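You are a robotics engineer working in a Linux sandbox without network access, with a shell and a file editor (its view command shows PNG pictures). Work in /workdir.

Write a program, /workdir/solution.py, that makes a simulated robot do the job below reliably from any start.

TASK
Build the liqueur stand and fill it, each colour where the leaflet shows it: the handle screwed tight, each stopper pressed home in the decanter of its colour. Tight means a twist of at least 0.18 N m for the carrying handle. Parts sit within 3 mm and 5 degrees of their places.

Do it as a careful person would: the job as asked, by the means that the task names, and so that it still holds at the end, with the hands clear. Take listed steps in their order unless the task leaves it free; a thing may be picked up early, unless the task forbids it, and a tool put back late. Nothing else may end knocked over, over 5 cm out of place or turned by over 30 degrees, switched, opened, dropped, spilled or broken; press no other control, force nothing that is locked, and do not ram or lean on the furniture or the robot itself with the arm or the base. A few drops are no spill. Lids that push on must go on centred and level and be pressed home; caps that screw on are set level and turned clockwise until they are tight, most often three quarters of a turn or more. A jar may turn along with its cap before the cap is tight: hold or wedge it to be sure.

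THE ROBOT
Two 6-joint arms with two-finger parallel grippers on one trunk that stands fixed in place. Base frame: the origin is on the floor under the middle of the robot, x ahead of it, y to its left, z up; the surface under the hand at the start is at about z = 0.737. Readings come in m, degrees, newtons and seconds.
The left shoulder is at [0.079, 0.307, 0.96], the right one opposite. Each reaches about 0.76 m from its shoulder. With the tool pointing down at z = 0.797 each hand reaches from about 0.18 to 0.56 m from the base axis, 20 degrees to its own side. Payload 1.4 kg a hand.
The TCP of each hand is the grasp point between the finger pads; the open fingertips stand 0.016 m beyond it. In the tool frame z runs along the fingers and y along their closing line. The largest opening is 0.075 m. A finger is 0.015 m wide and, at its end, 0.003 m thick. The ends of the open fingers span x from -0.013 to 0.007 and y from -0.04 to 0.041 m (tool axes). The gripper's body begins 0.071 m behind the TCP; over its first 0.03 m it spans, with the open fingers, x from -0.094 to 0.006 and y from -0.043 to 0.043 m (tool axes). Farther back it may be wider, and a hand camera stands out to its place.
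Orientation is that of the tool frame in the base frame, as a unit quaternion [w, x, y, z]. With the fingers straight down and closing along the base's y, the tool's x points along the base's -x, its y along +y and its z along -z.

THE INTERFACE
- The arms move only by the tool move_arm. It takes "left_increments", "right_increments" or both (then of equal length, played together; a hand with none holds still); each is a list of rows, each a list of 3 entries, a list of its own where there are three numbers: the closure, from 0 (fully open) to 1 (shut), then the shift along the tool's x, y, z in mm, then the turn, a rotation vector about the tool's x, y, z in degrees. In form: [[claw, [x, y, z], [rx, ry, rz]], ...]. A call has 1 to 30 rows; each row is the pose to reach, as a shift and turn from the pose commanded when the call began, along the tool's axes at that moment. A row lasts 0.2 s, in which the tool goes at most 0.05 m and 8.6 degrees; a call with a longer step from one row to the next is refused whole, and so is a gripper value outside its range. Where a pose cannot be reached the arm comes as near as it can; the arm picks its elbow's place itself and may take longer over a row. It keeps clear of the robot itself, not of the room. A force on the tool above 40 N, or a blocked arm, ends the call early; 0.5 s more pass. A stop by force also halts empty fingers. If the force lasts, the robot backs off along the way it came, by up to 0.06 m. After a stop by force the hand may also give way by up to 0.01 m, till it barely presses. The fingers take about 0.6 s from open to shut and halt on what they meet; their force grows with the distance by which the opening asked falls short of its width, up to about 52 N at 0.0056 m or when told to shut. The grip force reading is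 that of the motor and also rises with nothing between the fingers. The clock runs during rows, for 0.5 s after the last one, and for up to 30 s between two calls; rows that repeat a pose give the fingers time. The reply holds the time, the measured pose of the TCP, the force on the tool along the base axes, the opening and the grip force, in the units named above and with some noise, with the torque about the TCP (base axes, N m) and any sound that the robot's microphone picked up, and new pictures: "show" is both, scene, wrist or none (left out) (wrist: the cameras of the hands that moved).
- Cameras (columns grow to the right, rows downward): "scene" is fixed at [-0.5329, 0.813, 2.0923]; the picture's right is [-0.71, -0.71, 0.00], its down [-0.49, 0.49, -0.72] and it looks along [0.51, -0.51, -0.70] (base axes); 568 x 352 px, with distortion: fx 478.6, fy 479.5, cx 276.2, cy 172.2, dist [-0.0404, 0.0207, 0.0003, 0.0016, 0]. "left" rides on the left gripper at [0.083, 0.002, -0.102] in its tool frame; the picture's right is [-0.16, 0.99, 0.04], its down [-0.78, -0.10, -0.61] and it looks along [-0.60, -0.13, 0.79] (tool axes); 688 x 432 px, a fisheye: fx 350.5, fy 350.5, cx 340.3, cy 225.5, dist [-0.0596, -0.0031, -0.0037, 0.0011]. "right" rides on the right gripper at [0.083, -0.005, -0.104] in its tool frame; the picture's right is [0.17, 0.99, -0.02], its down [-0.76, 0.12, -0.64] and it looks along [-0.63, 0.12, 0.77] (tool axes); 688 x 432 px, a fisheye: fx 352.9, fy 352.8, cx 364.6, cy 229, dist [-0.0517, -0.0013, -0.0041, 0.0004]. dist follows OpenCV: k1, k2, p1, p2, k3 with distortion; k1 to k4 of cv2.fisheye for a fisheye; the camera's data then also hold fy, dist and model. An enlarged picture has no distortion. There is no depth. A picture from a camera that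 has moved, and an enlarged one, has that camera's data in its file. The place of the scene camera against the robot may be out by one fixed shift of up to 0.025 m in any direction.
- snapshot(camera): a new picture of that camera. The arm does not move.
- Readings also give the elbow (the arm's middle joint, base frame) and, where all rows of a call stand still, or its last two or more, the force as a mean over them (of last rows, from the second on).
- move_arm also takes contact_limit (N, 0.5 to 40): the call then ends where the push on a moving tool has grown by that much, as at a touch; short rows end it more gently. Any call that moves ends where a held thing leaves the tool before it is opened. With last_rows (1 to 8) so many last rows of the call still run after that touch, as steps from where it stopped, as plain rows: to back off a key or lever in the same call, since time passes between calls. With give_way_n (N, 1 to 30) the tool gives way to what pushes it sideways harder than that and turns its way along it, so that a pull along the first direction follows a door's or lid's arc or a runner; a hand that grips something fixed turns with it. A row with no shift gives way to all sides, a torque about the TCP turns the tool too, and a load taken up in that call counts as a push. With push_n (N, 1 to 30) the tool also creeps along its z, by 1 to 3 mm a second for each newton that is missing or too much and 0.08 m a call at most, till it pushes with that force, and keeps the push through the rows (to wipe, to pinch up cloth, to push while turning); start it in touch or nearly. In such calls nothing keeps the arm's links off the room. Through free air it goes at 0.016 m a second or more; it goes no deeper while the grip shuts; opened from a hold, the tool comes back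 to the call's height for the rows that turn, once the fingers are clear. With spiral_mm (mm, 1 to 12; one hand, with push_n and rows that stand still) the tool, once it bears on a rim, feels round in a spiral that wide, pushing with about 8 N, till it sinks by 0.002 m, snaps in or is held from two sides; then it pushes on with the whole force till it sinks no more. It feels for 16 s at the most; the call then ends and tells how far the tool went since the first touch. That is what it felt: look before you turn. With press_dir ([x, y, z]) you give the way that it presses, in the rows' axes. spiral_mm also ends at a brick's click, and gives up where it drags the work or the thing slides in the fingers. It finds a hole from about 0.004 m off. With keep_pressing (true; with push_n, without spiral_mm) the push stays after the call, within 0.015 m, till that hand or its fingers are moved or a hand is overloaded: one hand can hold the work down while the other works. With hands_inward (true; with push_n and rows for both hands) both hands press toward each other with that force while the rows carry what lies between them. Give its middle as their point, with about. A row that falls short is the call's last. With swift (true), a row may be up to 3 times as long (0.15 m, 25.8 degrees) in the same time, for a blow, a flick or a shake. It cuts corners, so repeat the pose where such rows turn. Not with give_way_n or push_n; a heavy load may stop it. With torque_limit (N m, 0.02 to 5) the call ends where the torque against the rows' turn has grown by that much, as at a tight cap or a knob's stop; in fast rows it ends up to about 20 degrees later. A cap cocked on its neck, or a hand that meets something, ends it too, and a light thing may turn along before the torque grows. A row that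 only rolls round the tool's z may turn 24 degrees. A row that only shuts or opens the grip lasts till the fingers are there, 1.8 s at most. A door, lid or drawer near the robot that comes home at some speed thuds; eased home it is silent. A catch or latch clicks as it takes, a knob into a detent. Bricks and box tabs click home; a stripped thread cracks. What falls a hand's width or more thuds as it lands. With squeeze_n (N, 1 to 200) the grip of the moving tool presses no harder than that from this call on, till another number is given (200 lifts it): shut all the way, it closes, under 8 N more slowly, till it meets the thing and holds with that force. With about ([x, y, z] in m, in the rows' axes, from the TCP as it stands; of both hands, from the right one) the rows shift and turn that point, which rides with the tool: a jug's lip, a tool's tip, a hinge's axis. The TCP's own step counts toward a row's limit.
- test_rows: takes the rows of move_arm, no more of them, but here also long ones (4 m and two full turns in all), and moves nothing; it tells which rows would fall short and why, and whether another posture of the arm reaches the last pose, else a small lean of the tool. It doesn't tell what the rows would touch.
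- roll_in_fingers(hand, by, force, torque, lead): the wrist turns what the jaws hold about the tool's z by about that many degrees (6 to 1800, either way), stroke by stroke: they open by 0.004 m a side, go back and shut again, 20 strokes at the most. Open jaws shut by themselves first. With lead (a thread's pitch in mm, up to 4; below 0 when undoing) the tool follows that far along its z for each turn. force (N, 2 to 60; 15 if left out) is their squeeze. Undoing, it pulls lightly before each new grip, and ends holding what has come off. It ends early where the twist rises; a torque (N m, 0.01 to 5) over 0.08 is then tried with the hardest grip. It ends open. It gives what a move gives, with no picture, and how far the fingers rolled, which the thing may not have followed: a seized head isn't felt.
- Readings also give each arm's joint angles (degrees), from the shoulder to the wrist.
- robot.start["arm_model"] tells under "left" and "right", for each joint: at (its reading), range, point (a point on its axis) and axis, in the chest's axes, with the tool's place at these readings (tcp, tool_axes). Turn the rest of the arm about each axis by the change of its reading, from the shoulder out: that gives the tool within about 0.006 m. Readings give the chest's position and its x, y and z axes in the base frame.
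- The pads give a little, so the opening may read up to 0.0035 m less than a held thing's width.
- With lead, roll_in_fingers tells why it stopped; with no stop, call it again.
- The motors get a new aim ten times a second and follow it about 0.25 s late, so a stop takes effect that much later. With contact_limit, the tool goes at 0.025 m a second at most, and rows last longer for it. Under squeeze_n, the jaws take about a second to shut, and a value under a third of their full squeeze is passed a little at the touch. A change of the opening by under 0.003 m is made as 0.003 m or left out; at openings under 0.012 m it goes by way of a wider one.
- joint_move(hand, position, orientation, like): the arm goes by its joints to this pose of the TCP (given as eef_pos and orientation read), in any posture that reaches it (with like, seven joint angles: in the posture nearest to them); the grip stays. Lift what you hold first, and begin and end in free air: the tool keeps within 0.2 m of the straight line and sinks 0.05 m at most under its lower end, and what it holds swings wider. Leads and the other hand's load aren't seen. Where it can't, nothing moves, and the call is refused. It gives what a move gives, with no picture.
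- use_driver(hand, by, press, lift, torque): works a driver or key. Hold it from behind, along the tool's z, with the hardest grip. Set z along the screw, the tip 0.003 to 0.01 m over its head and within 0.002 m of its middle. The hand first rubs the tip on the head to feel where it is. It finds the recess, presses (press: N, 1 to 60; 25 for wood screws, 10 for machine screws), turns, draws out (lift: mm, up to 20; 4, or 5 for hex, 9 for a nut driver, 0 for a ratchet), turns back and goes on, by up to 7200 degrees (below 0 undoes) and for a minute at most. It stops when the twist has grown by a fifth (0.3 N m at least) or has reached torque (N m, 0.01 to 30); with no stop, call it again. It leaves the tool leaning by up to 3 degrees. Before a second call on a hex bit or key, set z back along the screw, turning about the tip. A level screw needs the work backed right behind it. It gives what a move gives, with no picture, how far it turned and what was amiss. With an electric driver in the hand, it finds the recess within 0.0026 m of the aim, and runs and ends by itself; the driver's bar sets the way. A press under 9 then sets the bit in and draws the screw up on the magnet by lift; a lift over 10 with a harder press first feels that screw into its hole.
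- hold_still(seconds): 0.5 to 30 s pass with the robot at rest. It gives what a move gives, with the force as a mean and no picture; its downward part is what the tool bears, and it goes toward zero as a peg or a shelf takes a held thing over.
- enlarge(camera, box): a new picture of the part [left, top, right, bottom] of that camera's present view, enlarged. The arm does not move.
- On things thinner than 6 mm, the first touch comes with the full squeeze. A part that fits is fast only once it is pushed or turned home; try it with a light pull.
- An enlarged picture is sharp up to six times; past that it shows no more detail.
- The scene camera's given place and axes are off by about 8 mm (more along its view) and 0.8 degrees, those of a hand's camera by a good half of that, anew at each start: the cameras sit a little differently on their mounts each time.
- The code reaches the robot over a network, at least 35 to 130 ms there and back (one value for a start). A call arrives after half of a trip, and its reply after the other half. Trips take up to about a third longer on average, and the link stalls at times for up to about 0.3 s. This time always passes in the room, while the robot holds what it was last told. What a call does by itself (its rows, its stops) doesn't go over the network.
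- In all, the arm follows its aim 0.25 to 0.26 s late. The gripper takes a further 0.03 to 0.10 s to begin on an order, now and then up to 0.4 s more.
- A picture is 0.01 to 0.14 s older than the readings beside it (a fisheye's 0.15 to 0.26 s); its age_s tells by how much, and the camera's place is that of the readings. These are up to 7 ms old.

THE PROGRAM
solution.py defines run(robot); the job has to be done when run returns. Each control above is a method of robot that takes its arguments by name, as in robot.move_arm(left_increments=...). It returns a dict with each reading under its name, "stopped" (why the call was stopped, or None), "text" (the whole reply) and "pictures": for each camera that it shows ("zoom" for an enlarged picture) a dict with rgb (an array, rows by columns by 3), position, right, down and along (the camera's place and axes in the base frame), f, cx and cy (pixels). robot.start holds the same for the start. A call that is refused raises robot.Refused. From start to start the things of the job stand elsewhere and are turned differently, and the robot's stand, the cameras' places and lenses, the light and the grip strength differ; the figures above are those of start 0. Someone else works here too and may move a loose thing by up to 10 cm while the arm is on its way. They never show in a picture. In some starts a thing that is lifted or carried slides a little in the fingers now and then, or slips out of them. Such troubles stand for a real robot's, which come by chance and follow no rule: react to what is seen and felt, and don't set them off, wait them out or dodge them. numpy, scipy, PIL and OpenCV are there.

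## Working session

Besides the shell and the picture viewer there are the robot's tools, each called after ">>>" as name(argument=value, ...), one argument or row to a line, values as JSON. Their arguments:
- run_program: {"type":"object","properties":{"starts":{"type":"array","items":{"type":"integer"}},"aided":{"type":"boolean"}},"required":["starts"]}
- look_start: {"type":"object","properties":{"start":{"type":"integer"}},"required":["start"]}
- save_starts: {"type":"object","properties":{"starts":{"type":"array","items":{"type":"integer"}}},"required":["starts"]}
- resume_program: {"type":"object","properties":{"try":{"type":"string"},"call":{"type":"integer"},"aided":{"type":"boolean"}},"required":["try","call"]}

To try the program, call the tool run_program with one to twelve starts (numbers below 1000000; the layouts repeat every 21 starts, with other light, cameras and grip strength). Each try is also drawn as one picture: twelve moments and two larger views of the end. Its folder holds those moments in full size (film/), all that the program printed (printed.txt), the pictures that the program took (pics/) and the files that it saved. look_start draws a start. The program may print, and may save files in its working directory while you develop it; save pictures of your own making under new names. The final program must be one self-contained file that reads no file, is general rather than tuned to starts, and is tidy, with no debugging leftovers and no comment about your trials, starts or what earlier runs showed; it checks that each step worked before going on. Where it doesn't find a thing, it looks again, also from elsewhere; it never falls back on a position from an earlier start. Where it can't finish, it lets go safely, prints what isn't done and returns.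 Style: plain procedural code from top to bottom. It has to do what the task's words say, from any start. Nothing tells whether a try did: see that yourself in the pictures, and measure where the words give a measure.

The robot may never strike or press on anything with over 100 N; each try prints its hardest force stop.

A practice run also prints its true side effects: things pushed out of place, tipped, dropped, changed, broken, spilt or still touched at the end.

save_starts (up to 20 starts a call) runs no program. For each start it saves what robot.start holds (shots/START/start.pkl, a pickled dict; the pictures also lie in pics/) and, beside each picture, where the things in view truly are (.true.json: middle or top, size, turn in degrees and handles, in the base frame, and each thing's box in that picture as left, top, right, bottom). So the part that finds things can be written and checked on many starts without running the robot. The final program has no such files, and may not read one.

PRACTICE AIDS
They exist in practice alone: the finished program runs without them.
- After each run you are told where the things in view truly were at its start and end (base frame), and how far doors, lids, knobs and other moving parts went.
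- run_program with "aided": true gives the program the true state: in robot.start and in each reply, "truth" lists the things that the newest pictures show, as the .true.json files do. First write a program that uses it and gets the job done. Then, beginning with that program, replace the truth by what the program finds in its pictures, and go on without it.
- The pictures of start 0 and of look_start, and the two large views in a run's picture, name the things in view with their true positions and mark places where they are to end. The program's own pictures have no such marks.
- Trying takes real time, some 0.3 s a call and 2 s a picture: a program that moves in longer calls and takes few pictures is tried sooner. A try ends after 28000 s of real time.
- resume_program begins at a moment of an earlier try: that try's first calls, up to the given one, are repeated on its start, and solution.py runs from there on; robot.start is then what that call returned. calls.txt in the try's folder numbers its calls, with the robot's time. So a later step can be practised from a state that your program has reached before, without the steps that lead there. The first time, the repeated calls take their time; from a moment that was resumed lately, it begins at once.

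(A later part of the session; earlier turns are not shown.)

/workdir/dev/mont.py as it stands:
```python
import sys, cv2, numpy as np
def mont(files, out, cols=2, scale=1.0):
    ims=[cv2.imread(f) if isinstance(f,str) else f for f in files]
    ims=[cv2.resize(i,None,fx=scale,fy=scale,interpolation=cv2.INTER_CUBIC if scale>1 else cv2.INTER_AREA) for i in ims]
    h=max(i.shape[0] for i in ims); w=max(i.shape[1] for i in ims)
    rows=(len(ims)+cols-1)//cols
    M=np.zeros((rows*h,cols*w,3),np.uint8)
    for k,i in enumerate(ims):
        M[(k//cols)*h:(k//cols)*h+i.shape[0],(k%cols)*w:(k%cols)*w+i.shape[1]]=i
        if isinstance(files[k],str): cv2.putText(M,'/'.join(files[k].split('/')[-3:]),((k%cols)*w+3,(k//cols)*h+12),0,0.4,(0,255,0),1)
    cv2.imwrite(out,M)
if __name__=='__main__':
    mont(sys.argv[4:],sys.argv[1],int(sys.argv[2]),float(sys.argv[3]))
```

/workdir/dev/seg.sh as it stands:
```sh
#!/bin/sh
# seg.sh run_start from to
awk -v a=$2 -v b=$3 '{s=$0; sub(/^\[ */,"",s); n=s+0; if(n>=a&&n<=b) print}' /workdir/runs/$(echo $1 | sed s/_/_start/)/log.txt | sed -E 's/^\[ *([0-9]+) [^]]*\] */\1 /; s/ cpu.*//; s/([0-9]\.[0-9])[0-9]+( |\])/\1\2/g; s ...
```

View /workdir/runs/028_start166/film.png

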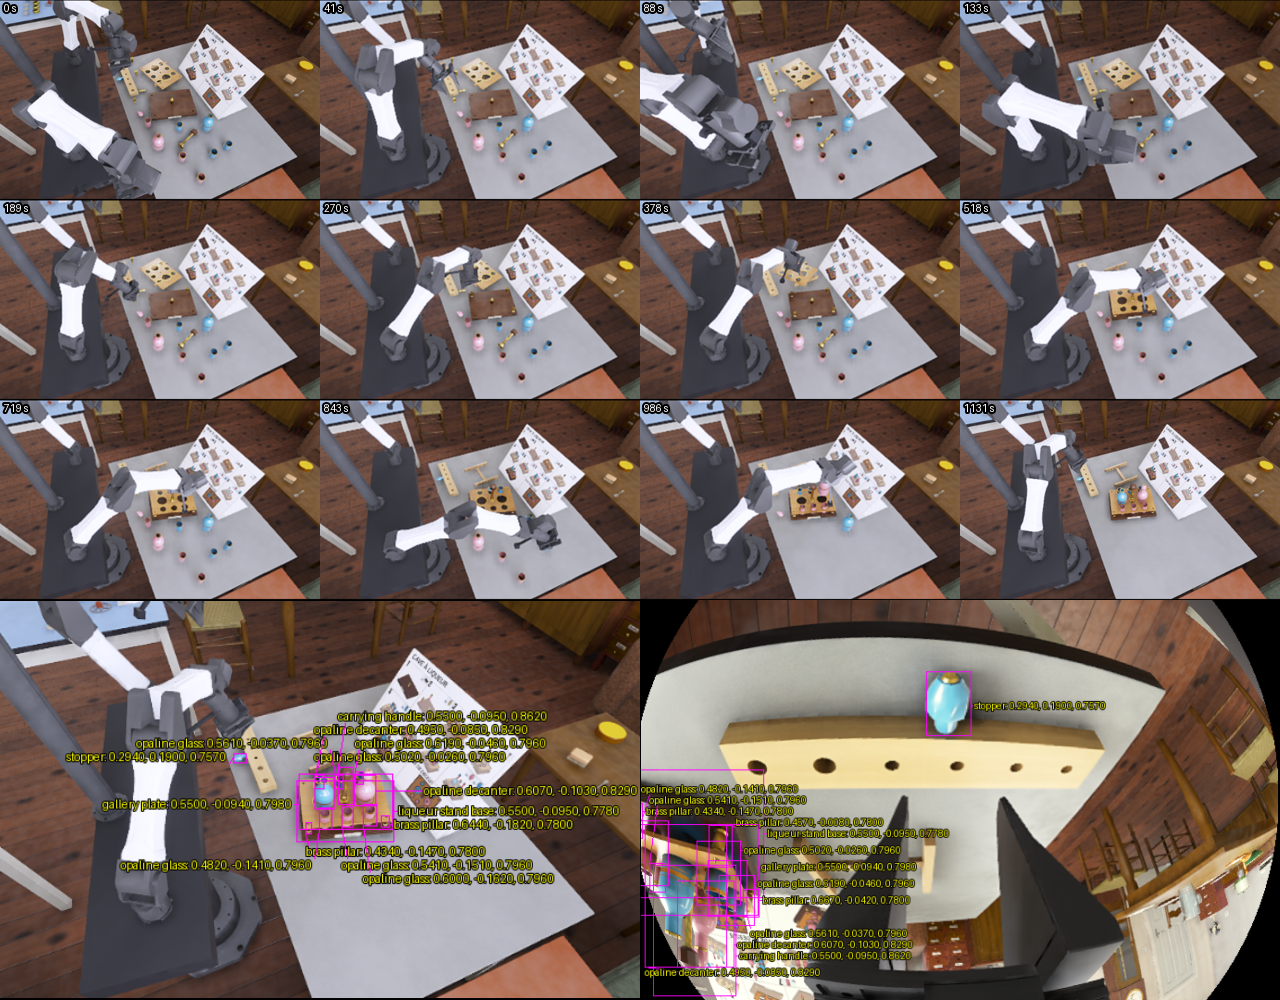

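```bash
cd /workdir/dev; ./seg.sh 027_154 426 433 | cut -c1-200; echo ...; ./seg.sh 027_154 456 461 | cut -c1-200; echo ...; ./seg.sh 027_154 494 511 | cut -c1-200; echo ...;  ./seg.sh 027_154 652 670 | cut -c1-170 | grep -v measure_in_hand
```

```text
426 sits_in glass 0.82/344 d [0.6 -0.6 0.5] [0.0 0.0 57.3] foot [529.2 -185.6 23.8]
426 sits_in glass 0.82/345 d [0.4 -0.1 0.8] [-0. 0.0 57.3] foot [529.2 -185.6 23.8]
426 < sits_in True
426 < bring glassblue
426 > bring glass dictblue
426 > take_stock (glass)
426 < take_stock True
426 PLAN glass 1.0 right direct [604.3 -447.7 802.8] [0.4 -0.1 -0.8] to [478.5 -152.7 769.8]
426 CHECKPOINT move glass 426
426 MOVE glass 1.0 right plate [604.3 -447.7 802.8] [0.4 -0.1 -0.8] [0.2 0.9 -0.] grip [-4. 0. 56.1] 44
426 > pick dict
429 > scan right [0.6 -0.4 0.7] 0.16
431 measure glass 0.00/406 d [-1.9 -11.5 -0.2] [0.3 0.0 57.2] foot [605.9 -460.4 -0.0]
431 > forget glassblue
431 < forget None
432 < scan None
432 > forget glassblue
432 < forget None
432 < pick False
432 > take_stock (glass)
433 > scan right [0.5 -0.4 0.7] 0.25
...
456 > scan right [0.3 -0.3 0.7] 0.25
457 < scan None
458 > scan right [0.7 -0.4 0.7] 0.25
460 measure glass 0.37/319 d [-8.6 0.7 4.6] [-0.0 0.1 57.3] foot [681.5 -397.0 5.]
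460 > forget glasspink
460 < forget None
461 < scan None
...
494 sits_in glass 0.85/335 d [0.0 0.7 0.6] [0.1 0.0 57.3] foot [477.7 -150.7 23.9]
494 sits_in glass 0.85/335 d [-0.0 0.6 0.7] [0.1 0.0 57.3] foot [477.7 -150.7 23.9]
494 < sits_in True
494 < bring glassblue
494 > bring glass dictpink
494 > take_stock (glass)
494 < take_stock True
494 PLAN glass 1.7 right direct [682.7 -396.3 801.2] [0.7 0. -0.6] to [639.9 -118.7 769.8]
494 CHECKPOINT move glass 494
494 MOVE glass 1.7 right plate [682.7 -396.3 801.2] [0.7 0. -0.6] [-0.0 1. -0.] grip [-6.3 0. 54.1] 44
494 > pick dict
497 > scan right [0.6 -0.4 0.7] 0.16
498 < scan None
499 measure glass 0.28/441 d [1.5 0.4 -1.8] [0.1 0.1 57.3] foot [690.4 -396.0 -1.2]
499 > forget glasspink
499 < forget None
499 < pick False
499 > take_stock (glass)
501 > scan right [0.6 -0.4 0.7] 0.25
503 < scan None
504 > scan right [0.7 -0.2 0.7] 0.25
506 measure decanter 0.02/249 d [-7.0 1.7 -0.0] [-0.0 -0.0 57.3] foot [554.3 -337.1 -0.]
506 > forget decanterblue
506 < forget None
507 < scan None
508 > scan right [0.5 -0.4 0.7] 0.25
510 measure glass 0.16/336 d [-3.9 2.9 0.0] [-0.1 -0.4 57.2] foot [550.4 -330.6 0.3]
510 > forget glassblue
510 < forget None
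...
652 glide r [-6.8 -1.0 39.4] miss [0.2 -0.3 -4.4] [-0.3 0.2 0.1] F [0.5 0.1 -1.4] [0.0 0.0 0.0] w 22.7 
653 in_hand stopper 0.81/338 d [1.1 0.5 -0.2] [9.5 -56.4 -0.0] foot [280.2 294.9 47.8]
653 in_hand stopper 0.45/350 d [0.9 1.0 -0.7] [10.0 -56.4 0.9] foot [279.8 295.3 47.1]
653 in_hand stopper 0.81/338 d [1.1 0.5 -0.2] [9.6 -56.4 -0.] foot [280.2 294.9 47.8]
653 < pick True
653 > lead_in right dictblue
657 in_hand stopper 0.76/289 d [-0.3 0.3 -0.3] [-0.0 -0.4 57.2] foot [607.0 -167.6 168.3]
657 in_hand stopper 0.79/289 d [-0.3 0.3 -0.1] [-0.1 -0.4 57.2] foot [607.0 -167.6 168.4]
657 in_hand stopper 0.47/307 d [-0.9 0.7 -0.5] [1.5 -1.4 57.2] foot [605.9 -166.8 168.1]
658 measure decanter 0.29/214 d [-3.4 -0.9 0.2] [-0.0 0.1 57.3] foot [603.6 -167.4 23.6]
659 measure decanter 0.04/166 d [-3.1 -0.5 0.1] [0.1 0.0 57.3] foot [603.7 -166.9 23.4]
660 glide r [-0.0 0. -2.1] miss [0.0 -0. 2.1] [0. 0. 0.] F [-7. 1.1 -1.2] [0. 0. 0.0] w 22.7 
660 > find_stand_again right
662 best_of plate 0.13/95 d [-8.1 40.9 -4.0] [0.1 0.2 57.3] foot [551.4 -94.8 47.2]
662 best_of plate 0.12/93 d [-8.4 39.8 -3.8] [0.0 0.2 57.3] foot [551.2 -95.8 47.3]
662 best_of plate 0.10/193 d [3.1 47.4 -0.5] [0.1 0.0 57.3] foot [562.7 -88.3 50.6]
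662 best_of plate 0.17/192 d [31.0 2.8 -0.2] [-0.0 0.0 57.3] foot [590.7 -132.8 51.0]
662 best_of plate 0.25/74 d [-10.8 -7.8 -1.1] [-0.0 -0.0 57.3] foot [548.7 -143.5 50.1]
662 best_of plate 0.27/64 d [-4.0 -4.0 -1.1] [0.0 -0.1 57.3] foot [555.5 -139.7 50.1]
662 best_of plate 0.56/137 d [-0.6 0.7 0.1] [0.1 0.1 57.3] foot [558.9 -134.9 51.4]
662 best_of plate 0.75/148 d [-0.9 0.5 -0.3] [0.1 0.2 57.3] foot [558.6 -135.2 50.9]
662 best_of plate 0.75/147 d [-0.9 0.4 -0.2] [0.1 0.2 57.3] foot [558.6 -135.2 50.9]
662 best_of plate 0.75/147 d [-0.9 0.4 -0.2] [0.1 0.2 57.3] foot [558.6 -135.2 51.0]
662 best_of plate 0.19/159 d [-3.4 1.4 1.4] [-0.0 -0.0 57.3] foot [556.2 -134.3 52.7]
662 best_of plate 0.15/164 d [3.9 -4.6 0.1] [0.0 0.0 57.3] foot [563.5 -140.4 51.3]
662 best_of plate 0.12/158 d [16.0 -25.9 -0.5] [0.0 0.0 57.3] foot [575.6 -161.7 50.6]
662 best_of plate 0.15/155 d [31.6 -25.9 1.0] [-0.0 0.0 57.3] foot [591.3 -161.7 52.3]
662 best_of plate 0.10/160 d [-18.5 17.6 -0.3] [0.0 0.0 57.3] foot [541.0 -118.0 50.9]
662 best_of plate 0.11/189 d [18.4 -42.1 0.6] [-0.0 -0.0 57.3] foot [578.0 -177.8 51.9]
662 best_of plate 0.16/144 d [47.1 -7.5 1.8] [-0.1 -0.1 57.3] foot [606.7 -143.2 53.1]
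662 < find_stand_again None
664 in_hand stopper 0.77/297 d [-0.3 -0.0 0.2] [-0.2 -0.2 57.2] foot [605.8 -166.3 166.6]
664 in_hand stopper 0.50/287 d [-0.2 0.2 -0.2] [-0.5 -0.8 57.2] foot [606.0 -165.8 166.2]
664 in_hand stopper 0.45/294 d [-0.5 0.1 -0.0] [0.2 -0.7 57.2] foot [605.5 -165.9 166.4]
665 measure decanter 0.34/105 d [-3.0 -1.7 -0.0] [-0.1 -0.5 57.2] foot [603.2 -166.9 23.0]
666 measure decanter 0.44/83 d [-2.9 -1.6 0.2] [-0.1 -0.8 57.2] foot [603.3 -166.5 23.2]
667 glide r [0. -0. -0.2] miss [-0.8 0.1 -1.1] [-0.0 -0.0 -0.0] F [-7.6 1.6 -0.7] [0.0 -0.0 0.0] w 22.7 
667 > find_stand_again right
669 best_of plate 0.20/111 d [74.6 -66.7 0.8] [0.0 0.0 57.3] foot [633.2 -201.9 51.7]
669 best_of plate 0.11/189 d [37.7 16.1 -0.3] [0. 0.0 57.3] foot [596.4 -119.0 50.5]
669 best_of plate 0.12/184 d [37.0 14.6 -0.3] [-0.0 0.0 57.3] foot [595.7 -120.6 50.5]
669 best_of plate 0.10/187 d [33.8 16.8 0.4] [-0.0 0.0 57.3] foot [592.4 -118.4 51.3]
669 best_of plate 0.19/97 d [32.6 -4.3 -1.3] [0.0 0.0 57.3] foot [591.2 -139.5 49.5]
669 best_of plate 0.22/90 d [-5.5 2.6 -2.0] [0.0 0.0 57.3] foot [553.1 -132.6 48.8]
669 best_of plate 0.37/64 d [2.7 -5. -3.1] [-0.0 0.0 57.3] foot [561.3 -140.2 47.7]
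669 best_of plate 0.69/179 d [-0.2 -0.7 0.1] [0.1 -0.1 57.3] foot [558.3 -136. 51.1]
669 best_of plate 0.69/180 d [-0.3 -0.7 0.2] [0.2 -0.0 57.3] foot [558.3 -135.9 51.1]
669 best_of plate 0.68/180 d [-0.3 -0.7 0.3] [0.1 -0.1 57.3] foot [558.3 -135.9 51.2]
669 best_of plate 0.30/62 d [9.9 -7.4 -5.2] [0.1 0.1 57.3] foot [568.5 -142.7 45.6]
669 best_of plate 0.14/173 d [12.0 -0.8 0.3] [-0. 0.0 57.3] foot [570.6 -136.0 51.2]
669 best_of plate 0.11/178 d [16.1 4.2 -0.1] [-0.0 0. 57.3] foot [574.8 -131.0 50.7]
669 best_of plate 0.09/183 d [43.5 2.4 0.0] [0.0 0.0 57.3] foot [602.1 -132.7 50.9]
669 best_of plate 0.10/174 d [41.3 -2.8 0.3] [0.0 0.0 57.3] foot [599.9 -138.1 51.2]
669 best_of plate 0.18/192 d [33.5 8.3 -0.0] [-0.0 0.0 57.3] foot [592.1 -126.8 50.8]
669 best_of plate 0.18/161 d [45.2 -4.5 0.6] [-0.0 -0.0 57.3] foot [603.9 -139.7 51.5]
669 < find_stand_again None
```

```bash
cd /workdir; cat src/55_survey.py; cat dev/show.py
```

```text
# ---------------------------------------------------------------- keeping track of the table

def known(sort):
    return [thing for thing in world["things"] if sort_of(thing) == sort]


def is_known(thing):
    return any(thing is other for other in world["things"])


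def loose_things():
    return [t for t in world["things"] if "colour" in t and not t.get("mounted") and "in hand" not in t]


def nearness(point, reach):
    return np.exp(-(length(world["cells"][..., :2] - point[:2]) / reach) ** 2)


def forget(thing):
    """Drop a thing that isn't where it was thought to be, and mark its surroundings for a new search."""
    world["things"] = [other for other in world["things"] if other is not thing or other["kind"] == "base"]
    world["unseen"] += 3 * nearness(middle_of(thing), 0.12) + 0.3 * nearness(middle_of(thing), 0.35)


def matches(found, least=GOOD_MATCH):
    return bool(found) and found["match"] > least


def visible(view, points, skip=None):
    local = to_local(view["T"], points)
    return in_picture(view, project(view, local)) & (local[:, 2] > 0.03) & unhidden(view, local, skip)


def share_shown(view, thing):
    eye = to_local(thing["T"], view["T"][:3, 3])
    return visible(view, to_world(thing["T"], outline(thing["kind"], eye, 4 * MM)[0]), thing).mean()


def measure(hand, thing, doubt, view=None, flip=False):
    """Look closely at a resting thing and correct its pose. Tells whether it was there."""
    found = resting_fit(view or look_at(hand, thing, doubt), thing, doubt, flip)
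    if matches(found):
        thing["T"] = found["T"]
    return matches(found)


def is_over_table(thing):
    return (world["bare"][nearness(middle_of(thing), 0.17) > 0.37] > 0).sum() > 5


def discover(view, sort, middle, radius):
    """Check each guess at a new thing in an enlarged picture, and keep those that hold."""
    hopefuls = []
    for _, guess in guesses(view, sort, middle, radius)[:10]:
        found = resting_fit(view, guess, 3 * MM, flip=True)
        if matches(found, 0.65 if sort in ("glass", "decanter") and not upright(guess) else GOOD_MATCH):
            hopefuls.append(dict(guess, T=found["T"], match=found["match"]))
    hopefuls = [g for g in hopefuls if share_shown(view, g) > (0.8 if sort == "rack" else 0.55) and is_over_table(g)]
    hopefuls.sort(key=lambda g: -g["match"])
    while hopefuls and (sort in PROFILE or not known(sort)):
        inside = silhouette(view, hopefuls[0])
        same = [(inside & area).sum() >= 0.4 * area.sum() for area in (silhouette(view, g) for g in hopefuls)]
        rivals, hopefuls = ([g for g, alike in zip(hopefuls, same) if alike == wanted] for wanted in (True, False))
        zoom = look_at(view["hand"], rivals[0])
        fits = [(resting_fit(zoom, g, 3 * MM, flip=True), g) for g in rivals[:3]]
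        fits = [dict(g, T=found["T"], match=found["match"]) for found, g in fits
                if matches(found, 0.6 if sort == "plate" else GOOD_MATCH)]
        if fits:
            thing = max(fits, key=lambda g: g["match"])
            thing["colour"], share = tint_of(zoom, thing)
            if share > {"handle": 0.12, "rack": 0.6}.get(sort, 0.25):
                world["things"].append(thing)


def read_plan(hand, leaflet):
    """The colour that the leaflet's plan shows at each spot of the stand, or None."""
    spots = BACK_ROW + FRONT_ROW + MIDDLE_ROW
    view = look(hand, to_world(leaflet["T"], on_plan((0, 0))), 0.07)
    found = view and fit(view, leaflet, (0.3, 0.3, 3, 5, 5, 5), reaches=(20, 12, 7, 4, 2))
    if not matches(found, 0.3):
        return None
    rings = [ring_points(*spot, 0, 19 if spot in MIDDLE_ROW else 8, 3)[:, :2] for spot in spots]
    shares = np.array([[sample(has_tint(view, tint), project(view, to_world(found["X"], on_plan(ring)))).mean()
                        for tint in OPALINE] for ring in rings])
    blue = shares.argmax(1)
    if np.ptp(shares, axis=1).min() < 0.4 or blue[:6].sum() != 3 or blue[6:].sum() != 1:
        return None
    return {spot: OPALINE[i] for spot, i in zip(spots, blue)}


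def discover_leaflet(view, middle, radius):
    """The leaflet counts as found once its plan is read. Its size is its own: the table gives its distance."""
    for _, leaflet in guesses(view, "leaflet", middle, radius):
        found = fit(view, leaflet, (0.3, 0.3, 10, 20, 20, 15), reaches=(24, 16, 10, 6, 3, 2, 2))
        plan = matches(found) and not known("leaflet") and read_plan(view["hand"], dict(leaflet, T=found["T"]))
        if plan:
            sight = found["T"][:3, 3] - view["T"][:3, 3]
            T = shifted(found["T"], sight * (world["table"] - found["T"][2, 3]) / sight[2])
            world["things"].append(dict(leaflet, T=T, plan=plan))


def scan(hand, middle, radius):
    """Take a wide picture: forget the things that are gone from it and note the new ones."""
    view = look(hand, middle, radius)
    if not view:
        return
    note_bare_table(view)
    for thing in loose_things():
        near = length(middle_of(thing) - view["T"][:3, 3]) < 0.6
        if near and share_shown(view, thing) > 0.8 and not matches(resting_fit(view, thing, 4 * MM)):
            if not measure(hand, thing, 12 * MM, flip=True):
                forget(thing)
    if not known("leaflet"):
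        discover_leaflet(view, middle, radius + 0.15)
    for sort in STOCK:
        if sort in PROFILE or (sort in SLAB and not known(sort)):
            discover(view, sort, middle, radius + 0.1)
    if known("plate") and not known("rest"):
        T = known("plate")[0]["T"]
        world["things"].append({"kind": "rest", "T": pose([*T[:2, 3], world["table"]], about(2, yaw_of(T))), "rough": True})
    cells = world["cells"].reshape(-1, 3)
    sight = view["T"][:3, 3] - cells
    seen = (visible(view, cells) & visible(view, cells + UP * 0.06) & (length(sight) < 0.65) & (unit(sight)[:, 2] > 0.45)
            & (np.abs(cells - middle).max(1) < radius + 0.09))
    world["unseen"] *= np.where(seen, 0.15, 1).reshape(world["unseen"].shape)


def note_bare_table(view):
    """Count for each cell how often it has looked like bare table, less how often it has not."""
    cells = world["cells"].reshape(-1, 3)
    patch = cells[:, None] + plane_grid((-0.016, -0.016), (0.02, 0.02), 0.008, 0).reshape(-1, 3)
    colours = (sample(view["rgb"], project(view, to_local(view["T"], patch))) + 1.0) / arms[view["hand"]]["white"]
    light = colours.mean(2)
    plain = (np.ptp(colours.mean(1), axis=1) < 0.14 * light.mean(1)) & (light.min(1) > 0.55 * light.max(1))
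    seen = visible(view, cells) & (unit(view["T"][:3, 3] - cells)[:, 2] > 0.4)
    world["bare"] += (seen * np.where(plain, 1, -1)).reshape(world["bare"].shape)


def missing():
    return [sort for sort, (number, _) in STOCK.items() if len(known(sort)) < number]


def hand_for(point):
    """The nearer hand; near the middle, either."""
    y = point[1] + world["chance"].uniform(-0.06, 0.06)
    return min(SIDE, key=lambda hand: length(tool_pose(hand)[:3, 3] - point) * 0.3 - y * SIDE[hand])


def take_stock(needed):
    """Search the table until all things are known, or at least the needed sorts."""
    for attempt in range(30):
        promise = cv2.GaussianBlur(world["unseen"], (0, 0), 3, borderType=cv2.BORDER_CONSTANT)
        if not missing() or (promise.max() < 0.1 and not set(missing()) & set(needed)):
            break
        point = world["cells"][np.unravel_index(promise.argmax(), promise.shape)]
        hand = hand_for(point)
        arms[hand]["opening"] = WIDEST
        if go_and_see(hand, point, 0.15, 0.4, unit(UP + world["chance"].normal(size=3) * min(0.05 * attempt, 0.6))):
            scan(hand, point, 0.25)
        world["unseen"] *= 1 - 0.5 * nearness(point, 0.15)
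    return not set(missing()) & set(needed)


def label_votes(view, base):
    """+1 if a picture shows that the label is on the base's -y side, -1 if on its +y side, else 0."""
    for side in (-1, 1):
        x, z = np.meshgrid(np.arange(-78, 79, 4), (7, 12, 17))
        points = to_world(base["T"], sized(np.stack([x, side * SLAB["base"][1] + 0 * x, z], axis=-1).reshape(-1, 3)))
        shown = visible(view, points) & (side * unit(view["T"][:3, 3] - points) @ base["T"][:3, 1] > 0.25)
        light = sample(view["rgb"], project(view, to_local(view["T"], points)))[:, 1] + 5.0
        label, flanks = light[shown & (np.abs(x.ravel()) < 32)], light[shown & (np.abs(x.ravel()) > 40)]
        if min(len(label), len(flanks)) > 24:
            ratio = np.median(label) / np.median(flanks)
            return -side if ratio > 1.7 else side if 0.8 < ratio < 1.25 else 0
    return 0


def find_front(base):
    """Turn the base's frame so that its label is on the -y side."""
    votes = sum(label_votes(place_view(view), base) for view in world["views"])
    for side in (1, -1) * 3:
        if abs(votes) < 2:
            outward = side * base["T"][:3, 1]
            hand = hand_for(middle_of(base) + 0.3 * outward)
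            view = go_and_see(hand, middle_of(base) + 0.08 * outward, 0.08, 0.3, outward + UP * 0.7) and look_at(hand, base)
            votes += label_votes(view, base) if view else 0
    base["T"] = base["T"] @ pose(axes=about(2, np.pi * (votes < 0)))
    return votes != 0


# usage: show.py out cols scale run:filter ... ; filter = python expr over n,kind,by,match
import sys,pickle,cv2,glob,numpy as np
from mont import mont
def rundir(r): return '/workdir/runs/'+r.replace('_','_start') if 'start' not in r else r
def load(r):
    run=rundir(r);views,fits=pickle.load(open(run+'/fits.pkl','rb'))
    files=sorted(glob.glob(run+'/pics/*_zoom.png'),key=lambda f:int(f.split('/')[-1].split('_')[0]))
    if len(files)!=len(views): print('count differs',len(files),len(views))
    for v,f in zip(views[::-1],files[::-1]): v['file']=f
    return views,fits
if __name__=='__main__':
  ims=[]
  for a in sys.argv[4:]:
    r,ex=a.split(':',1);views,fits=load(r)
    for v in views:
        F=[f for f in fits if f['n']==v['n']];f=max(F,key=lambda f:f['match']) if F else dict(n=v['n'],kind='',by=v['by'],match=0,pix=[])
        if eval(ex,{},f):
            im=cv2.imread(v.get('file',''))
            if im is None: continue
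            for u in f['pix']: cv2.circle(im,(int(round(u[0]*8)),int(round(u[1]*8))),6,(0,255,0),-1,cv2.LINE_AA,3)
            cv2.putText(im,f"{r} {v['n']} {f['by']} {f['kind']} {f['match']:.2f}",(5,24),0,.8,(0,0,255),2);ims.append(im)
  print(len(ims));mont(ims[:40],'/workdir/v/'+sys.argv[1]+'.png',int(sys.argv[2]),float(sys.argv[3]))
```

```bash
cd /workdir/dev; python3 show.py a 4 0.45 '027_154:n in (430,431,460,499,506,510,657,658,659,665)' '027_161:n in (573,574,579,580)' ; ./seg.sh 027_161 186 194 | cut -c1-200;  ./seg.sh 027_161 215 221 | cut -c1-200; ./seg.sh 027_161 570 580 | cut -c1-200
```

```text
14
186 glide r [0.2 -0.1 -8.6] miss [0.3 0.3 2.7] [0.0 -0.0 0.1] F [-4.3 -1.5 3.2] [-0.0 -0.0 -0.0] w 15.5 
186 < sink True
186 < lead_in True
188 glide r [-0.0 -0.0 40.] miss [1.7 0.4 0.1] [0.0 -0.1 0.0] F [0.2 -0.1 -2.1] [0.0 0.0 0.0] w 28.5 
188 > sits_in right pillarbrass dict
189 sits_in pillar 0.83/385 d [1.1 0.3 1.2] [-0.1 0.0 57.3] foot [441.7 -79.8 11.3]
189 sits_in pillar 0.83/385 d [0.8 0.0 0.4] [-0.1 0.0 57.3] foot [441.7 -79.8 11.3]
189 < sits_in True
189 < bring pillarbrass
189 > bring pillar dict ()
189 > take_stock (pillar)
189 < take_stock True
189 PLAN pillar 7.8 left RELAY table [524.6 164.7 768.0] [0.6 -0.0 -0.7] to [518.5 180.2 759.7]
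189 CHECKPOINT move pillar 189
189 MOVE pillar 7.8 left table [524.6 164.7 768.0] [0.6 -0.0 -0.7] [0.1 0.9 -0.] grip [-8.7 0. 21.8] 29
189 > pick dict
191 > scan left [0.5 0.1 0.7] 0.16
193 < scan None
194 measure pillar 0.77/320 d [1.1 1.3 -1.1] [56.8 -6.8 0.0] foot [504.1 168.5 7.3]
194 measure pillar 0.78/320 d [4.1 0.9 -1.0] [-56.8 6.8 -0.0] foot [557.4 162.1 7.4]
194 < pick False
194 > take_stock (pillar)
194 < take_stock True
194 PLAN pillar 5.7 left RELAY table [521.3 166.5 768.5] [0.6 -0.0 -0.7] to [530. 237.1 759.7]
194 CHECKPOINT move pillar 194
194 MOVE pillar 5.7 left table [521.3 166.5 768.5] [0.6 -0.0 -0.7] [0.1 0.9 -0.] grip [10.3 0. 36.4] 29
194 > pick dict
215 sits_in pillar 0.72/399 d [0.1 0.5 -1.8] [-0.2 57.2 -0.1] foot [530.2 237.7 7.1]
215 sits_in pillar 0.72/399 d [0.5 0.3 -0.9] [-0.2 57.2 -0.1] foot [530.2 237.7 7.1]
215 < sits_in True
215 > take_stock (pillar)
215 < take_stock True
215 PLAN pillar 2.8 left direct [530.1 272.8 769.1] [0. -0.5 -0.8] to [429.9 -223.4 760.8]
215 CHECKPOINT move pillar 215
215 MOVE pillar 2.8 left base [530.1 272.8 769.1] [0. -0.5 -0.8] [-1. -0. -0.] grip [-11.2 0. 35.0] 29
215 > pick dict
218 > scan left [0.5 0.2 0.7] 0.16
220 measure pillar 0.60/365 d [-1.0 -0.0 0.2] [-0.1 57.3 -0.2] foot [529.1 237.6 7.4]
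220 measure pillar 0.75/365 d [-1.0 3.1 0.1] [0.2 -57.3 0.1] foot [529.0 291.5 7.2]
220 < scan None
221 measure pillar 0.74/367 d [0.0 -0.0 -0.0] [0.2 -57.3 0.1] foot [529.0 291.5 7.2]
221 measure pillar 0.60/369 d [0.0 -3.2 0.0] [-0.1 57.2 -0.2] foot [529.2 237.6 7.4]
221 < pick False
221 > take_stock (pillar)
221 < take_stock True
221 PLAN pillar 9.8 left RELAY table [528.2 263.0 769.0] [0.0 -0. -1.] to [511.4 9.7 759.7]
221 CHECKPOINT move pillar 221
221 MOVE pillar 9.8 left table [528.2 263.0 769.0] [0.0 -0. -1.] [-1. -0. -0.0] grip [11. 0. 28.5] 29
221 > pick dict
571 > scan right [0.5 -0.3 0.7] 0.16
573 < scan None
574 measure glass 0.15/464 d [-2.8 0.7 1.7] [-0.4 -0.2 57.2] foot [541.7 -391.1 1.6]
574 > forget glassblue
574 < forget None
574 < pick False
574 > take_stock (glass)
575 > scan right [0.5 -0.4 0.7] 0.25
577 < scan None
577 < take_stock True
577 PLAN glass 1.2 right direct [539.6 -388.1 807.0] [0.6 -0.3 -0.7] to [609.9 -105.7 774.5]
577 CHECKPOINT move glass 577
577 MOVE glass 1.2 right plate [539.6 -388.1 807.0] [0.6 -0.3 -0.7] [0.4 0.9 -0.] grip [-5.6 0. 56.3] 45
577 > pick dict
578 > scan right [0.5 -0.3 0.7] 0.16
579 < scan None
580 measure glass 0.15/459 d [-1.2 -0.5 0.1] [0.1 0.0 57.3] foot [543.2 -391.1 -0.0]
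580 > forget glassblue
580 < forget None
580 < pick False
580 > take_stock (glass)
```

View /workdir/v/a.png

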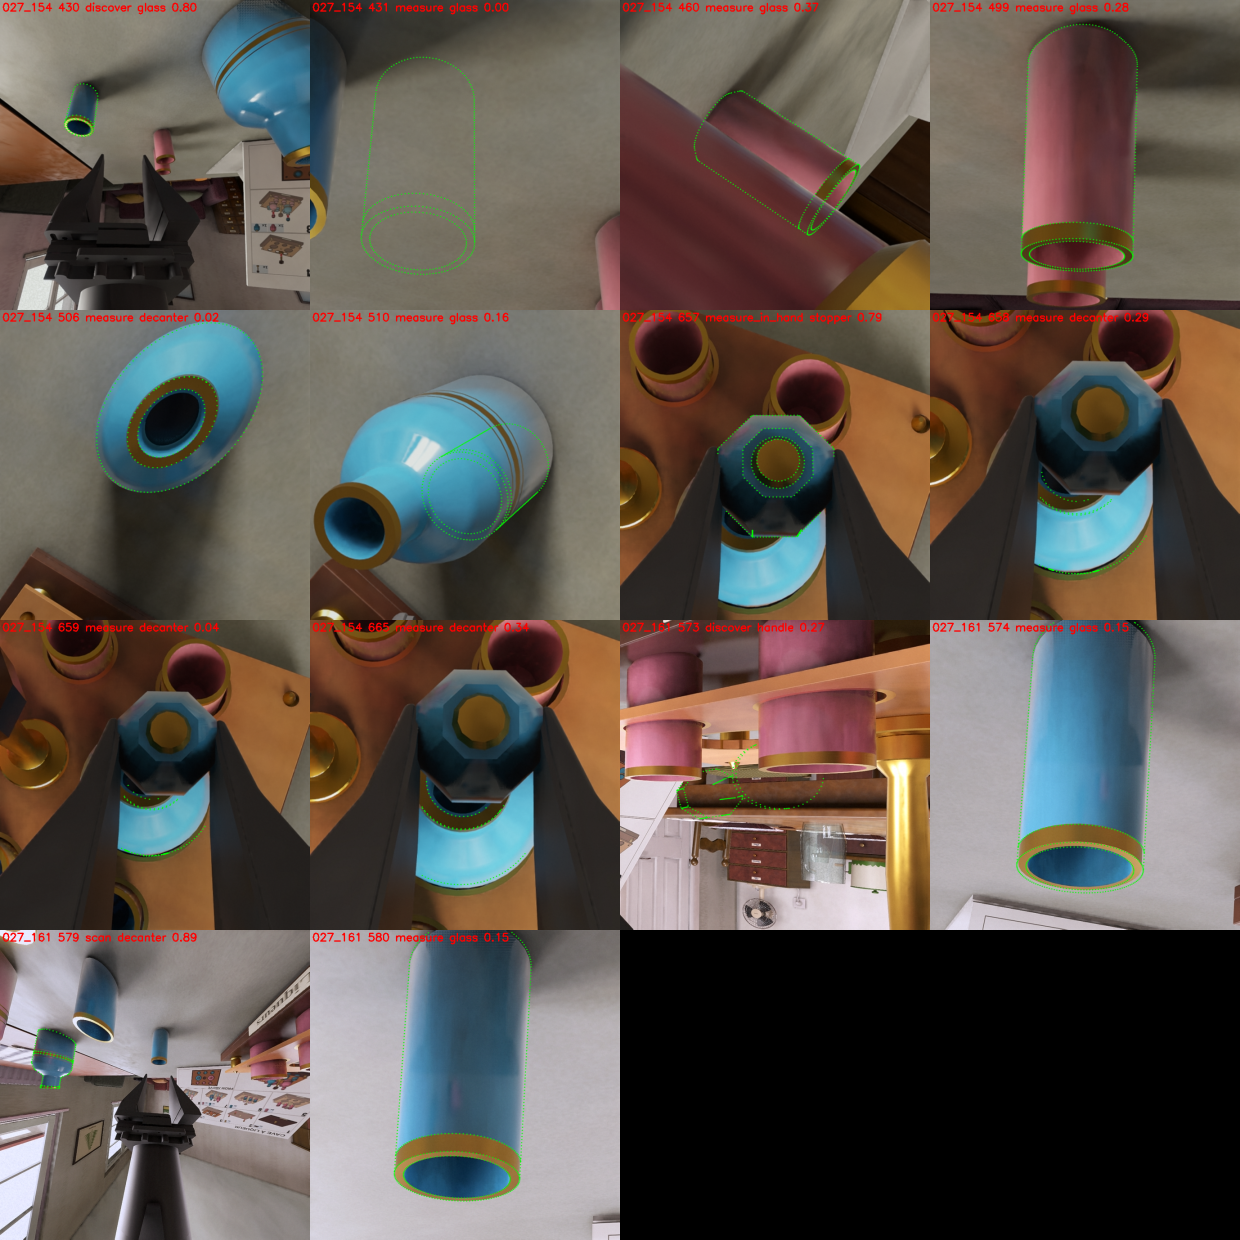

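```bash
cd /workdir; cat src/30_fit.py; sed -n 1,60p src/50_find.py; sed -n 140,181p src/50_find.py; ls dev
```

```text
# ---------------------------------------------------------------- fitting shapes to pictures

def project(view, points):
    """Pixels of points given in the camera's frame."""
    return view["f"] * points[..., :2] / np.maximum(points[..., 2:], 1e-3) + view["centre"]


def in_picture(view, pixels, border=3):
    return ((pixels > border) & (pixels < np.array(view["rgb"].shape[1::-1]) - 1 - border)).all(-1)


def sample(image, pixels):
    pixels = np.asarray(pixels, np.float32)
    flat = pixels.reshape(-1, pixels.shape[-2], 2)
    values = cv2.remap(image, flat, None, cv2.INTER_LINEAR, borderMode=cv2.BORDER_REPLICATE)
    return values.reshape(pixels.shape[:-1] + image.shape[2:])


def contrast(view, blur):
    """Brightness and two colour differences, weighted so that a change of colour counts most."""
    if blur not in view["cache"]:
        mix = np.array([[0.2, 0.2, 0.2], [1.0, -1.0, 0.0], [0.5, 0.5, -1.0]], np.float32)
        view["cache"][blur] = cv2.GaussianBlur(cv2.transform(view["rgb"].astype(np.float32), mix), (0, 0), blur)
    return view["cache"][blur]


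def unhidden(view, points, skip=None):
    """Which points (camera frame) are hidden neither by the fingers nor by another known thing."""
    free = np.ones(len(points), bool)
    for thing in view["fingers"] + world["things"]:
        if thing is not skip and thing["T"] is not None and not thing.get("rough"):
            local = inverse(thing["T"]) @ view["T"]
            margin = 0.8 * MM if thing["kind"] == "fingers" or thing["kind"] in PROFILE else -MM
            free[free] = ~hides(thing, local[:3, 3], to_world(local, points[free]), margin)
    return free


def seen_outline(view, thing, X, spacing):
    """The edge points of a thing at pose X in the camera's frame that this picture can show."""
    eye = inverse(X)[:3, 3]
    pixel = max(to_world(X, np.mean(bounds(thing), axis=0))[2], 0.08) / view["f"]
    points, along = outline(thing["kind"], eye, min(spacing * pixel, 5 * MM), pixel)
    placed = to_world(X, points)
    keep = in_picture(view, project(view, placed), 5) & (placed[:, 2] > 0.02)
    keep[keep] = unhidden(view, placed[keep], thing)
    return points[keep], along[keep]


def pixels_and_normals(view, X, points, along):
    pixels = project(view, to_world(X, points))
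    tangent = unit(project(view, to_world(X, points + 1e-4 * along)) - pixels)
    return pixels, tangent[:, ::-1] * [1, -1]


def edge_profiles(view, pixels, normals, reach):
    """Edge strength across each outline point; edges that run another way count less."""
    blur = 0.8 if reach < 5 else 1.4 if reach < 14 else 2.5
    image = contrast(view, blur)
    offsets = np.linspace(-1.2, 1.2, 25) * reach
    tangent = normals[:, None, ::-1] * [1, -1] * blur
    across = normals[:, None] * blur * 0.7
    middle = pixels[:, None] + normals[:, None] * offsets[:, None]
    a, b, c, d = (sample(image, middle + i * across + j * tangent) for i in (1, -1) for j in (1, -1))
    return offsets, np.maximum(length(a + b - c - d) - 0.7 * length(a - b + c - d), 0)


def nearest_edges(view, pixels, normals, reach):
    """For each outline point: how far off its edge lies, and how clear that edge is (0 to 1)."""
    offsets, strength = edge_profiles(view, pixels, normals, reach)
    before, here, after = strength[:, :-2], strength[:, 1:-1], strength[:, 2:]
    merit = np.sqrt(here) * (here >= before) * (here > after) * np.exp(-0.5 * (offsets[1:-1] / reach / 0.8) ** 2)
    best = np.arange(len(pixels)), merit.argmax(1)
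    a, b, c = before[best], here[best], after[best]
    fine = np.clip(0.5 * (a - c) / np.minimum(a - 2 * b + c, -1e-6), -0.5, 0.5)
    return offsets[1:-1][best[1]] + fine * (offsets[1] - offsets[0]), (merit[best] > 0) * b ** 2 / (b ** 2 + 50)


def edge_map(view, shrink):
    """How clearly an edge of each of eight directions passes each pixel of the shrunk picture."""
    key = ("edges", shrink)
    if key not in view["cache"]:
        image = cv2.resize(contrast(view, 0.8), None, fx=1 / shrink, fy=1 / shrink, interpolation=cv2.INTER_AREA)
        gx, gy = cv2.Sobel(image, -1, 1, 0, scale=0.25), cv2.Sobel(image, -1, 0, 1, scale=0.25)
        total = np.ones((1, 3), np.float32)
        xx, xy, yy = (cv2.transform(g, total) for g in (gx * gx, gx * gy, gy * gy))
        layers = []
        for angle in np.arange(8) * np.pi / 4:
            match = np.maximum(((xx - yy) * float(np.cos(angle)) + xy * float(2 * np.sin(angle))) / (xx + yy + 60), 0)
            layers.append((255 * cv2.GaussianBlur(match * match, (0, 0), 0.7)).astype(np.uint8))
        view["cache"][key] = np.array(layers)
    return view["cache"][key]


def edge_support(view, pixels, normals, shrink):
    layers = edge_map(view, shrink)
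    layer = np.rint(np.arctan2(normals[..., 1], normals[..., 0]) * 8 / np.pi).astype(int) % 8
    cell = np.clip(((pixels + 0.5) / shrink).astype(np.int32), 0, np.array(layers.shape[:0:-1]) - 1)
    return layers[layer, cell[..., 1], cell[..., 0]] / np.float32(255)


def slide_outline(view, thing, X, doubt, ways):
    """Shift the thing along two ways (camera frame), within doubt, to where its outline fits best."""
    points, along = seen_outline(view, thing, X, 9)
    if len(points) < 12:
        return X
    normals = pixels_and_normals(view, X, points, along)[1]
    points = to_world(X, points)
    pixel = points[:, 2].mean() / view["f"]
    shrink = 1 if doubt < 10 * pixel else 2 if doubt < 30 * pixel else 4
    steps = np.linspace(-doubt, doubt, 2 * int(doubt / pixel / shrink) + 3)
    shifts = np.array(list(itertools.product(steps, steps))) @ ways.T
    score = edge_support(view, project(view, points + shifts[:, None]), normals, shrink).mean(1)
    return shifted(X, shifts[np.argmax(score * (1 - 0.12 * (length(shifts) / doubt) ** 2))])


def fit(view, thing, spread, doubt=0.0, reaches=(9, 5, 3, 2, 2), axes=np.eye(3)):
    """Fit a thing's outline to one picture, starting from where it is thought to be.

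    spread is how far its turn (degrees) and place (mm) may be out, along the axes and about its
    middle. Returns its pose in the camera's frame, the share of its outline that was matched,
    and the information that the picture holds on that pose; None where too little of it shows.
    """
    centre = pose(np.mean(bounds(thing), axis=0))
    start = inverse(view["T"]) @ thing["T"]
    stiffness = np.kron(np.eye(2), thing["T"][:3, :3].T @ axes) / (np.asarray(spread) * np.repeat([DEG, MM], 3))
    stiffness = stiffness @ stiffness.T
    shifts = view["T"][:3, :3].T @ axes * spread[3:] / max(spread[3:])
    most_visible = np.linalg.svd(np.cross(unit((start @ centre)[:3, 3]), shifts.T))[0][:, :2]
    X = slide_outline(view, thing, start, doubt, shifts @ most_visible) if doubt else start
    for reach in reaches:
        points, along = seen_outline(view, thing, X, 7)
        if len(points) < 12:
            return None
        pixels, normals = pixels_and_normals(view, X, points, along)
        offset, clear = nearest_edges(view, pixels, normals, reach)
        found = pixels + normals * offset[:, None]
        # Neighbouring edge points err together, so many of them count as few.
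        worth = min(1.0, 40 / len(points)) / 0.4 ** 2
        for _ in range(3):
            placed = to_world(X, points)
            miss = ((found - project(view, placed)) * normals).sum(1)
            slope = np.column_stack([normals, -(normals * placed[:, :2]).sum(1) / placed[:, 2]])
            slope = (slope * view["f"] / placed[:, 2:]) @ X[:3, :3]
            J = np.hstack([np.cross(points - centre[:3, 3], slope), slope])
            weight = worth * clear / (1 + (miss / (0.15 + 0.3 * reach)) ** 2) ** 1.5
            info = J.T @ (J * weight[:, None])
            pull = as_nudge(inverse(X @ centre) @ start @ centre)
            step = np.linalg.solve(info + stiffness, J.T @ (weight * miss) + stiffness @ pull)
            X = X @ centre @ nudge(step) @ inverse(centre)
    tolerance = max(1.0, 0.15 * MM * view["f"] / placed[:, 2].mean())
    return {"X": X, "T": view["T"] @ X, "match": float(np.mean(clear * (np.abs(miss) < tolerance))),
            "info": info, "centre": centre, "count": len(points)}


def best_of(fits):
    return max(filter(None, fits), key=lambda found: found["match"], default=None)


# ---------------------------------------------------------------- finding things in a picture

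# Hue and how far it may stray, in degrees, and the least saturation.
TINTS = {"pink": (348, 24, 0.17), "blue": (200, 30, 0.2), "brass": (46, 15, 0.38), "wood": (36, 20, 0.2)}
OPALINE = ("pink", "blue")
# What is looked for, large things first: how many there are, and their tints.
STOCK = {"leaflet": (1, ("wood",)), "plate": (1, ("wood",)), "rack": (1, ("wood",)), "decanter": (2, OPALINE),
         "glass": (6, OPALINE), "handle": (1, ("brass",)), "stopper": (2, OPALINE), "pillar": (4, ("brass",))}
GOOD_MATCH = 0.5


def sort_of(thing):
    return thing["kind"].split()[-1]


def has_tint(view, tint):
    """Which pixels have that tint once the colour of the light is taken out."""
    if "hues" not in view["cache"]:
        even = cv2.GaussianBlur(view["rgb"].astype(np.float32), (0, 0), 1.0) / np.float32(arms[view["hand"]]["white"])
        view["cache"]["hues"] = cv2.split(cv2.cvtColor(even, cv2.COLOR_RGB2HSV))
    (hue, saturation, value), (middle, stray, least) = view["cache"]["hues"], TINTS[tint]
    return ((np.abs(wrap(hue - middle, 360)) < stray) & (saturation > least) & (value > 22)).astype(np.uint8)


def probes(kind):
    """Points of a thing that show its tint from any side."""
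    if kind in PROFILE:
        return np.outer([0.45, 0.3, 0.7], UP) * height_of(kind)
    spots = np.array([(28, 36), (-28, -36), (-92, 40), (92, -40), (92, 40), (-92, -40)])
    if kind == "leaflet":
        return on_plan(spots)
    return sized([(x, y, SLAB[kind][2]) for x, y in spots * ((1, 1) if kind == "plate" else (1.4, 0.15))])


def silhouette(view, thing):
    X = inverse(view["T"]) @ thing["T"]
    points = to_world(X, outline(thing["kind"], inverse(X)[:3, 3], 4 * MM)[0])
    pixels = project(view, points[points[:, 2] > 0.03])
    mask = np.zeros(view["rgb"].shape[:2], np.uint8)
    return cv2.fillConvexPoly(mask, cv2.convexHull(pixels.astype(np.int32)), 1) if len(pixels) > 2 else mask


def tint_of(view, thing):
    """Which of its possible tints a thing shows most, and on what share of it."""
    inside = silhouette(view, thing)
    return max((np.sum(has_tint(view, tint) & inside) / (inside.sum() + 1), tint) for tint in STOCK[sort_of(thing)][1])[::-1]


def unexplained(view, tints):
    """The pixels of these tints that belong to no known thing."""
    left = 0
    for tint in tints:
        covered = np.zeros(view["rgb"].shape[:2], np.uint8)
        for thing in world["things"]:
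            if not thing.get("rough") and (tint not in OPALINE or thing.get("colour") == tint or thing["kind"] == "leaflet"):
                covered |= silhouette(view, dict(thing, kind="post") if thing["kind"] == "base" else thing)
        left = left | (has_tint(view, tint) & (1 - cv2.dilate(covered, np.ones((7, 7), np.uint8))))
    return cv2.dilate(cv2.erode(left, np.ones((2, 2), np.uint8)), np.ones((7, 7), np.uint8))


    return found


def level_axes(thing):
    """Upright axes whose x runs along a lying thing."""
    return about(2, np.arctan2(thing["T"][1, 2], thing["T"][0, 2]))


def best_fit(view, thing, spread, doubt, axes=np.eye(3), flip=False):
    """Fit a thing from several first guesses: turned if eight-sided, end for end, or the stand nearer and farther."""
    if not view:
        return None
    before, fits = thing["T"], []
    starts = before @ pose(axes=about(2, DEG * np.array([0, 15, 30] if thing["kind"] in EIGHT_SIDED else [0])))
    if flip:
        starts = np.vstack([starts, starts @ pose(UP * height_of(thing["kind"]), about(0, np.pi))])
    if thing["kind"] in SLAB and thing.get("mounted"):
        starts = shifted(before, np.outer([0, -doubt, doubt], unit((view["fingers"][0]["T"] - view["T"])[:3, 3])))
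    sharp = view["f"] / length(view["T"][:3, 3] - middle_of(thing)) > 2500
    for T in starts:
        thing["T"] = T
        fits.append(fit(view, thing, spread, doubt, (16, 9, 5, 3, 2, 2) if sharp else (7, 4, 2, 2), axes))
    thing["T"] = before
    return best_of(fits)


def resting_fit(view, thing, doubt, flip=False):
    """Fit a thing that stands or lies; the more level the view, the more it may tell of the height."""
    twist = (0.3, 0.3, 15) if upright(thing) else (15, 0.4, 10)
    level = 1 - abs(unit(view["T"][:3, 3] - middle_of(thing))[2]) if view else 0
    spread = twist + (doubt / MM, doubt / MM, 1 + 0.6 * doubt / MM * level ** 2)
    return best_fit(view, thing, spread, doubt, level_axes(thing), flip and not upright(thing))


def guesses(view, sort, middle, radius):
    """Things of one sort that a picture seems to show besides the known ones, the likeliest first."""
    mask = unexplained(view, STOCK[sort][1])
    ways = [(sort, False)] + [(sort, True)] * (sort in PROFILE) + [("tipped rack", False)] * (sort == "rack")
    found = [entry for kind, lying in ways for entry in likely_poses(view, kind, lying, mask, middle, radius)]
    return sorted(found, key=lambda entry: -entry[0])


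a1.py
a2.py
a3.py
a4.py
a5.py
a6.py
a6b.py
a7.py
a8.py
b1.py
b2.py
b3.py
b4.py
b5.py
b6.py
b7.py
c1.py
c2.py
c3.py
c4.py
d1.py
d2.py
d3.py
d4.py
d5.py
d6.py
d7.py
e1.py
e2.py
f1.py
f2.py
f3.py
f4.py
f5.py
f6.py
fake.py
g1.py
g2.py
geofit.py
h1.py
h2.py
h3.py
h4.py
h5.py
k.py
k1.py
kin0.py
layout.py
lib.py
mk.sh
mont.py
old70.py
rep.py
seg.sh
shim.py
show.py
sim.py
sol_027.py
st.py
sum.sh
t1.py
why.py
x1.py
x2.py
x3.py
x4.py
x5.py
x6.py
x7.py
x8.py
x9.py
```

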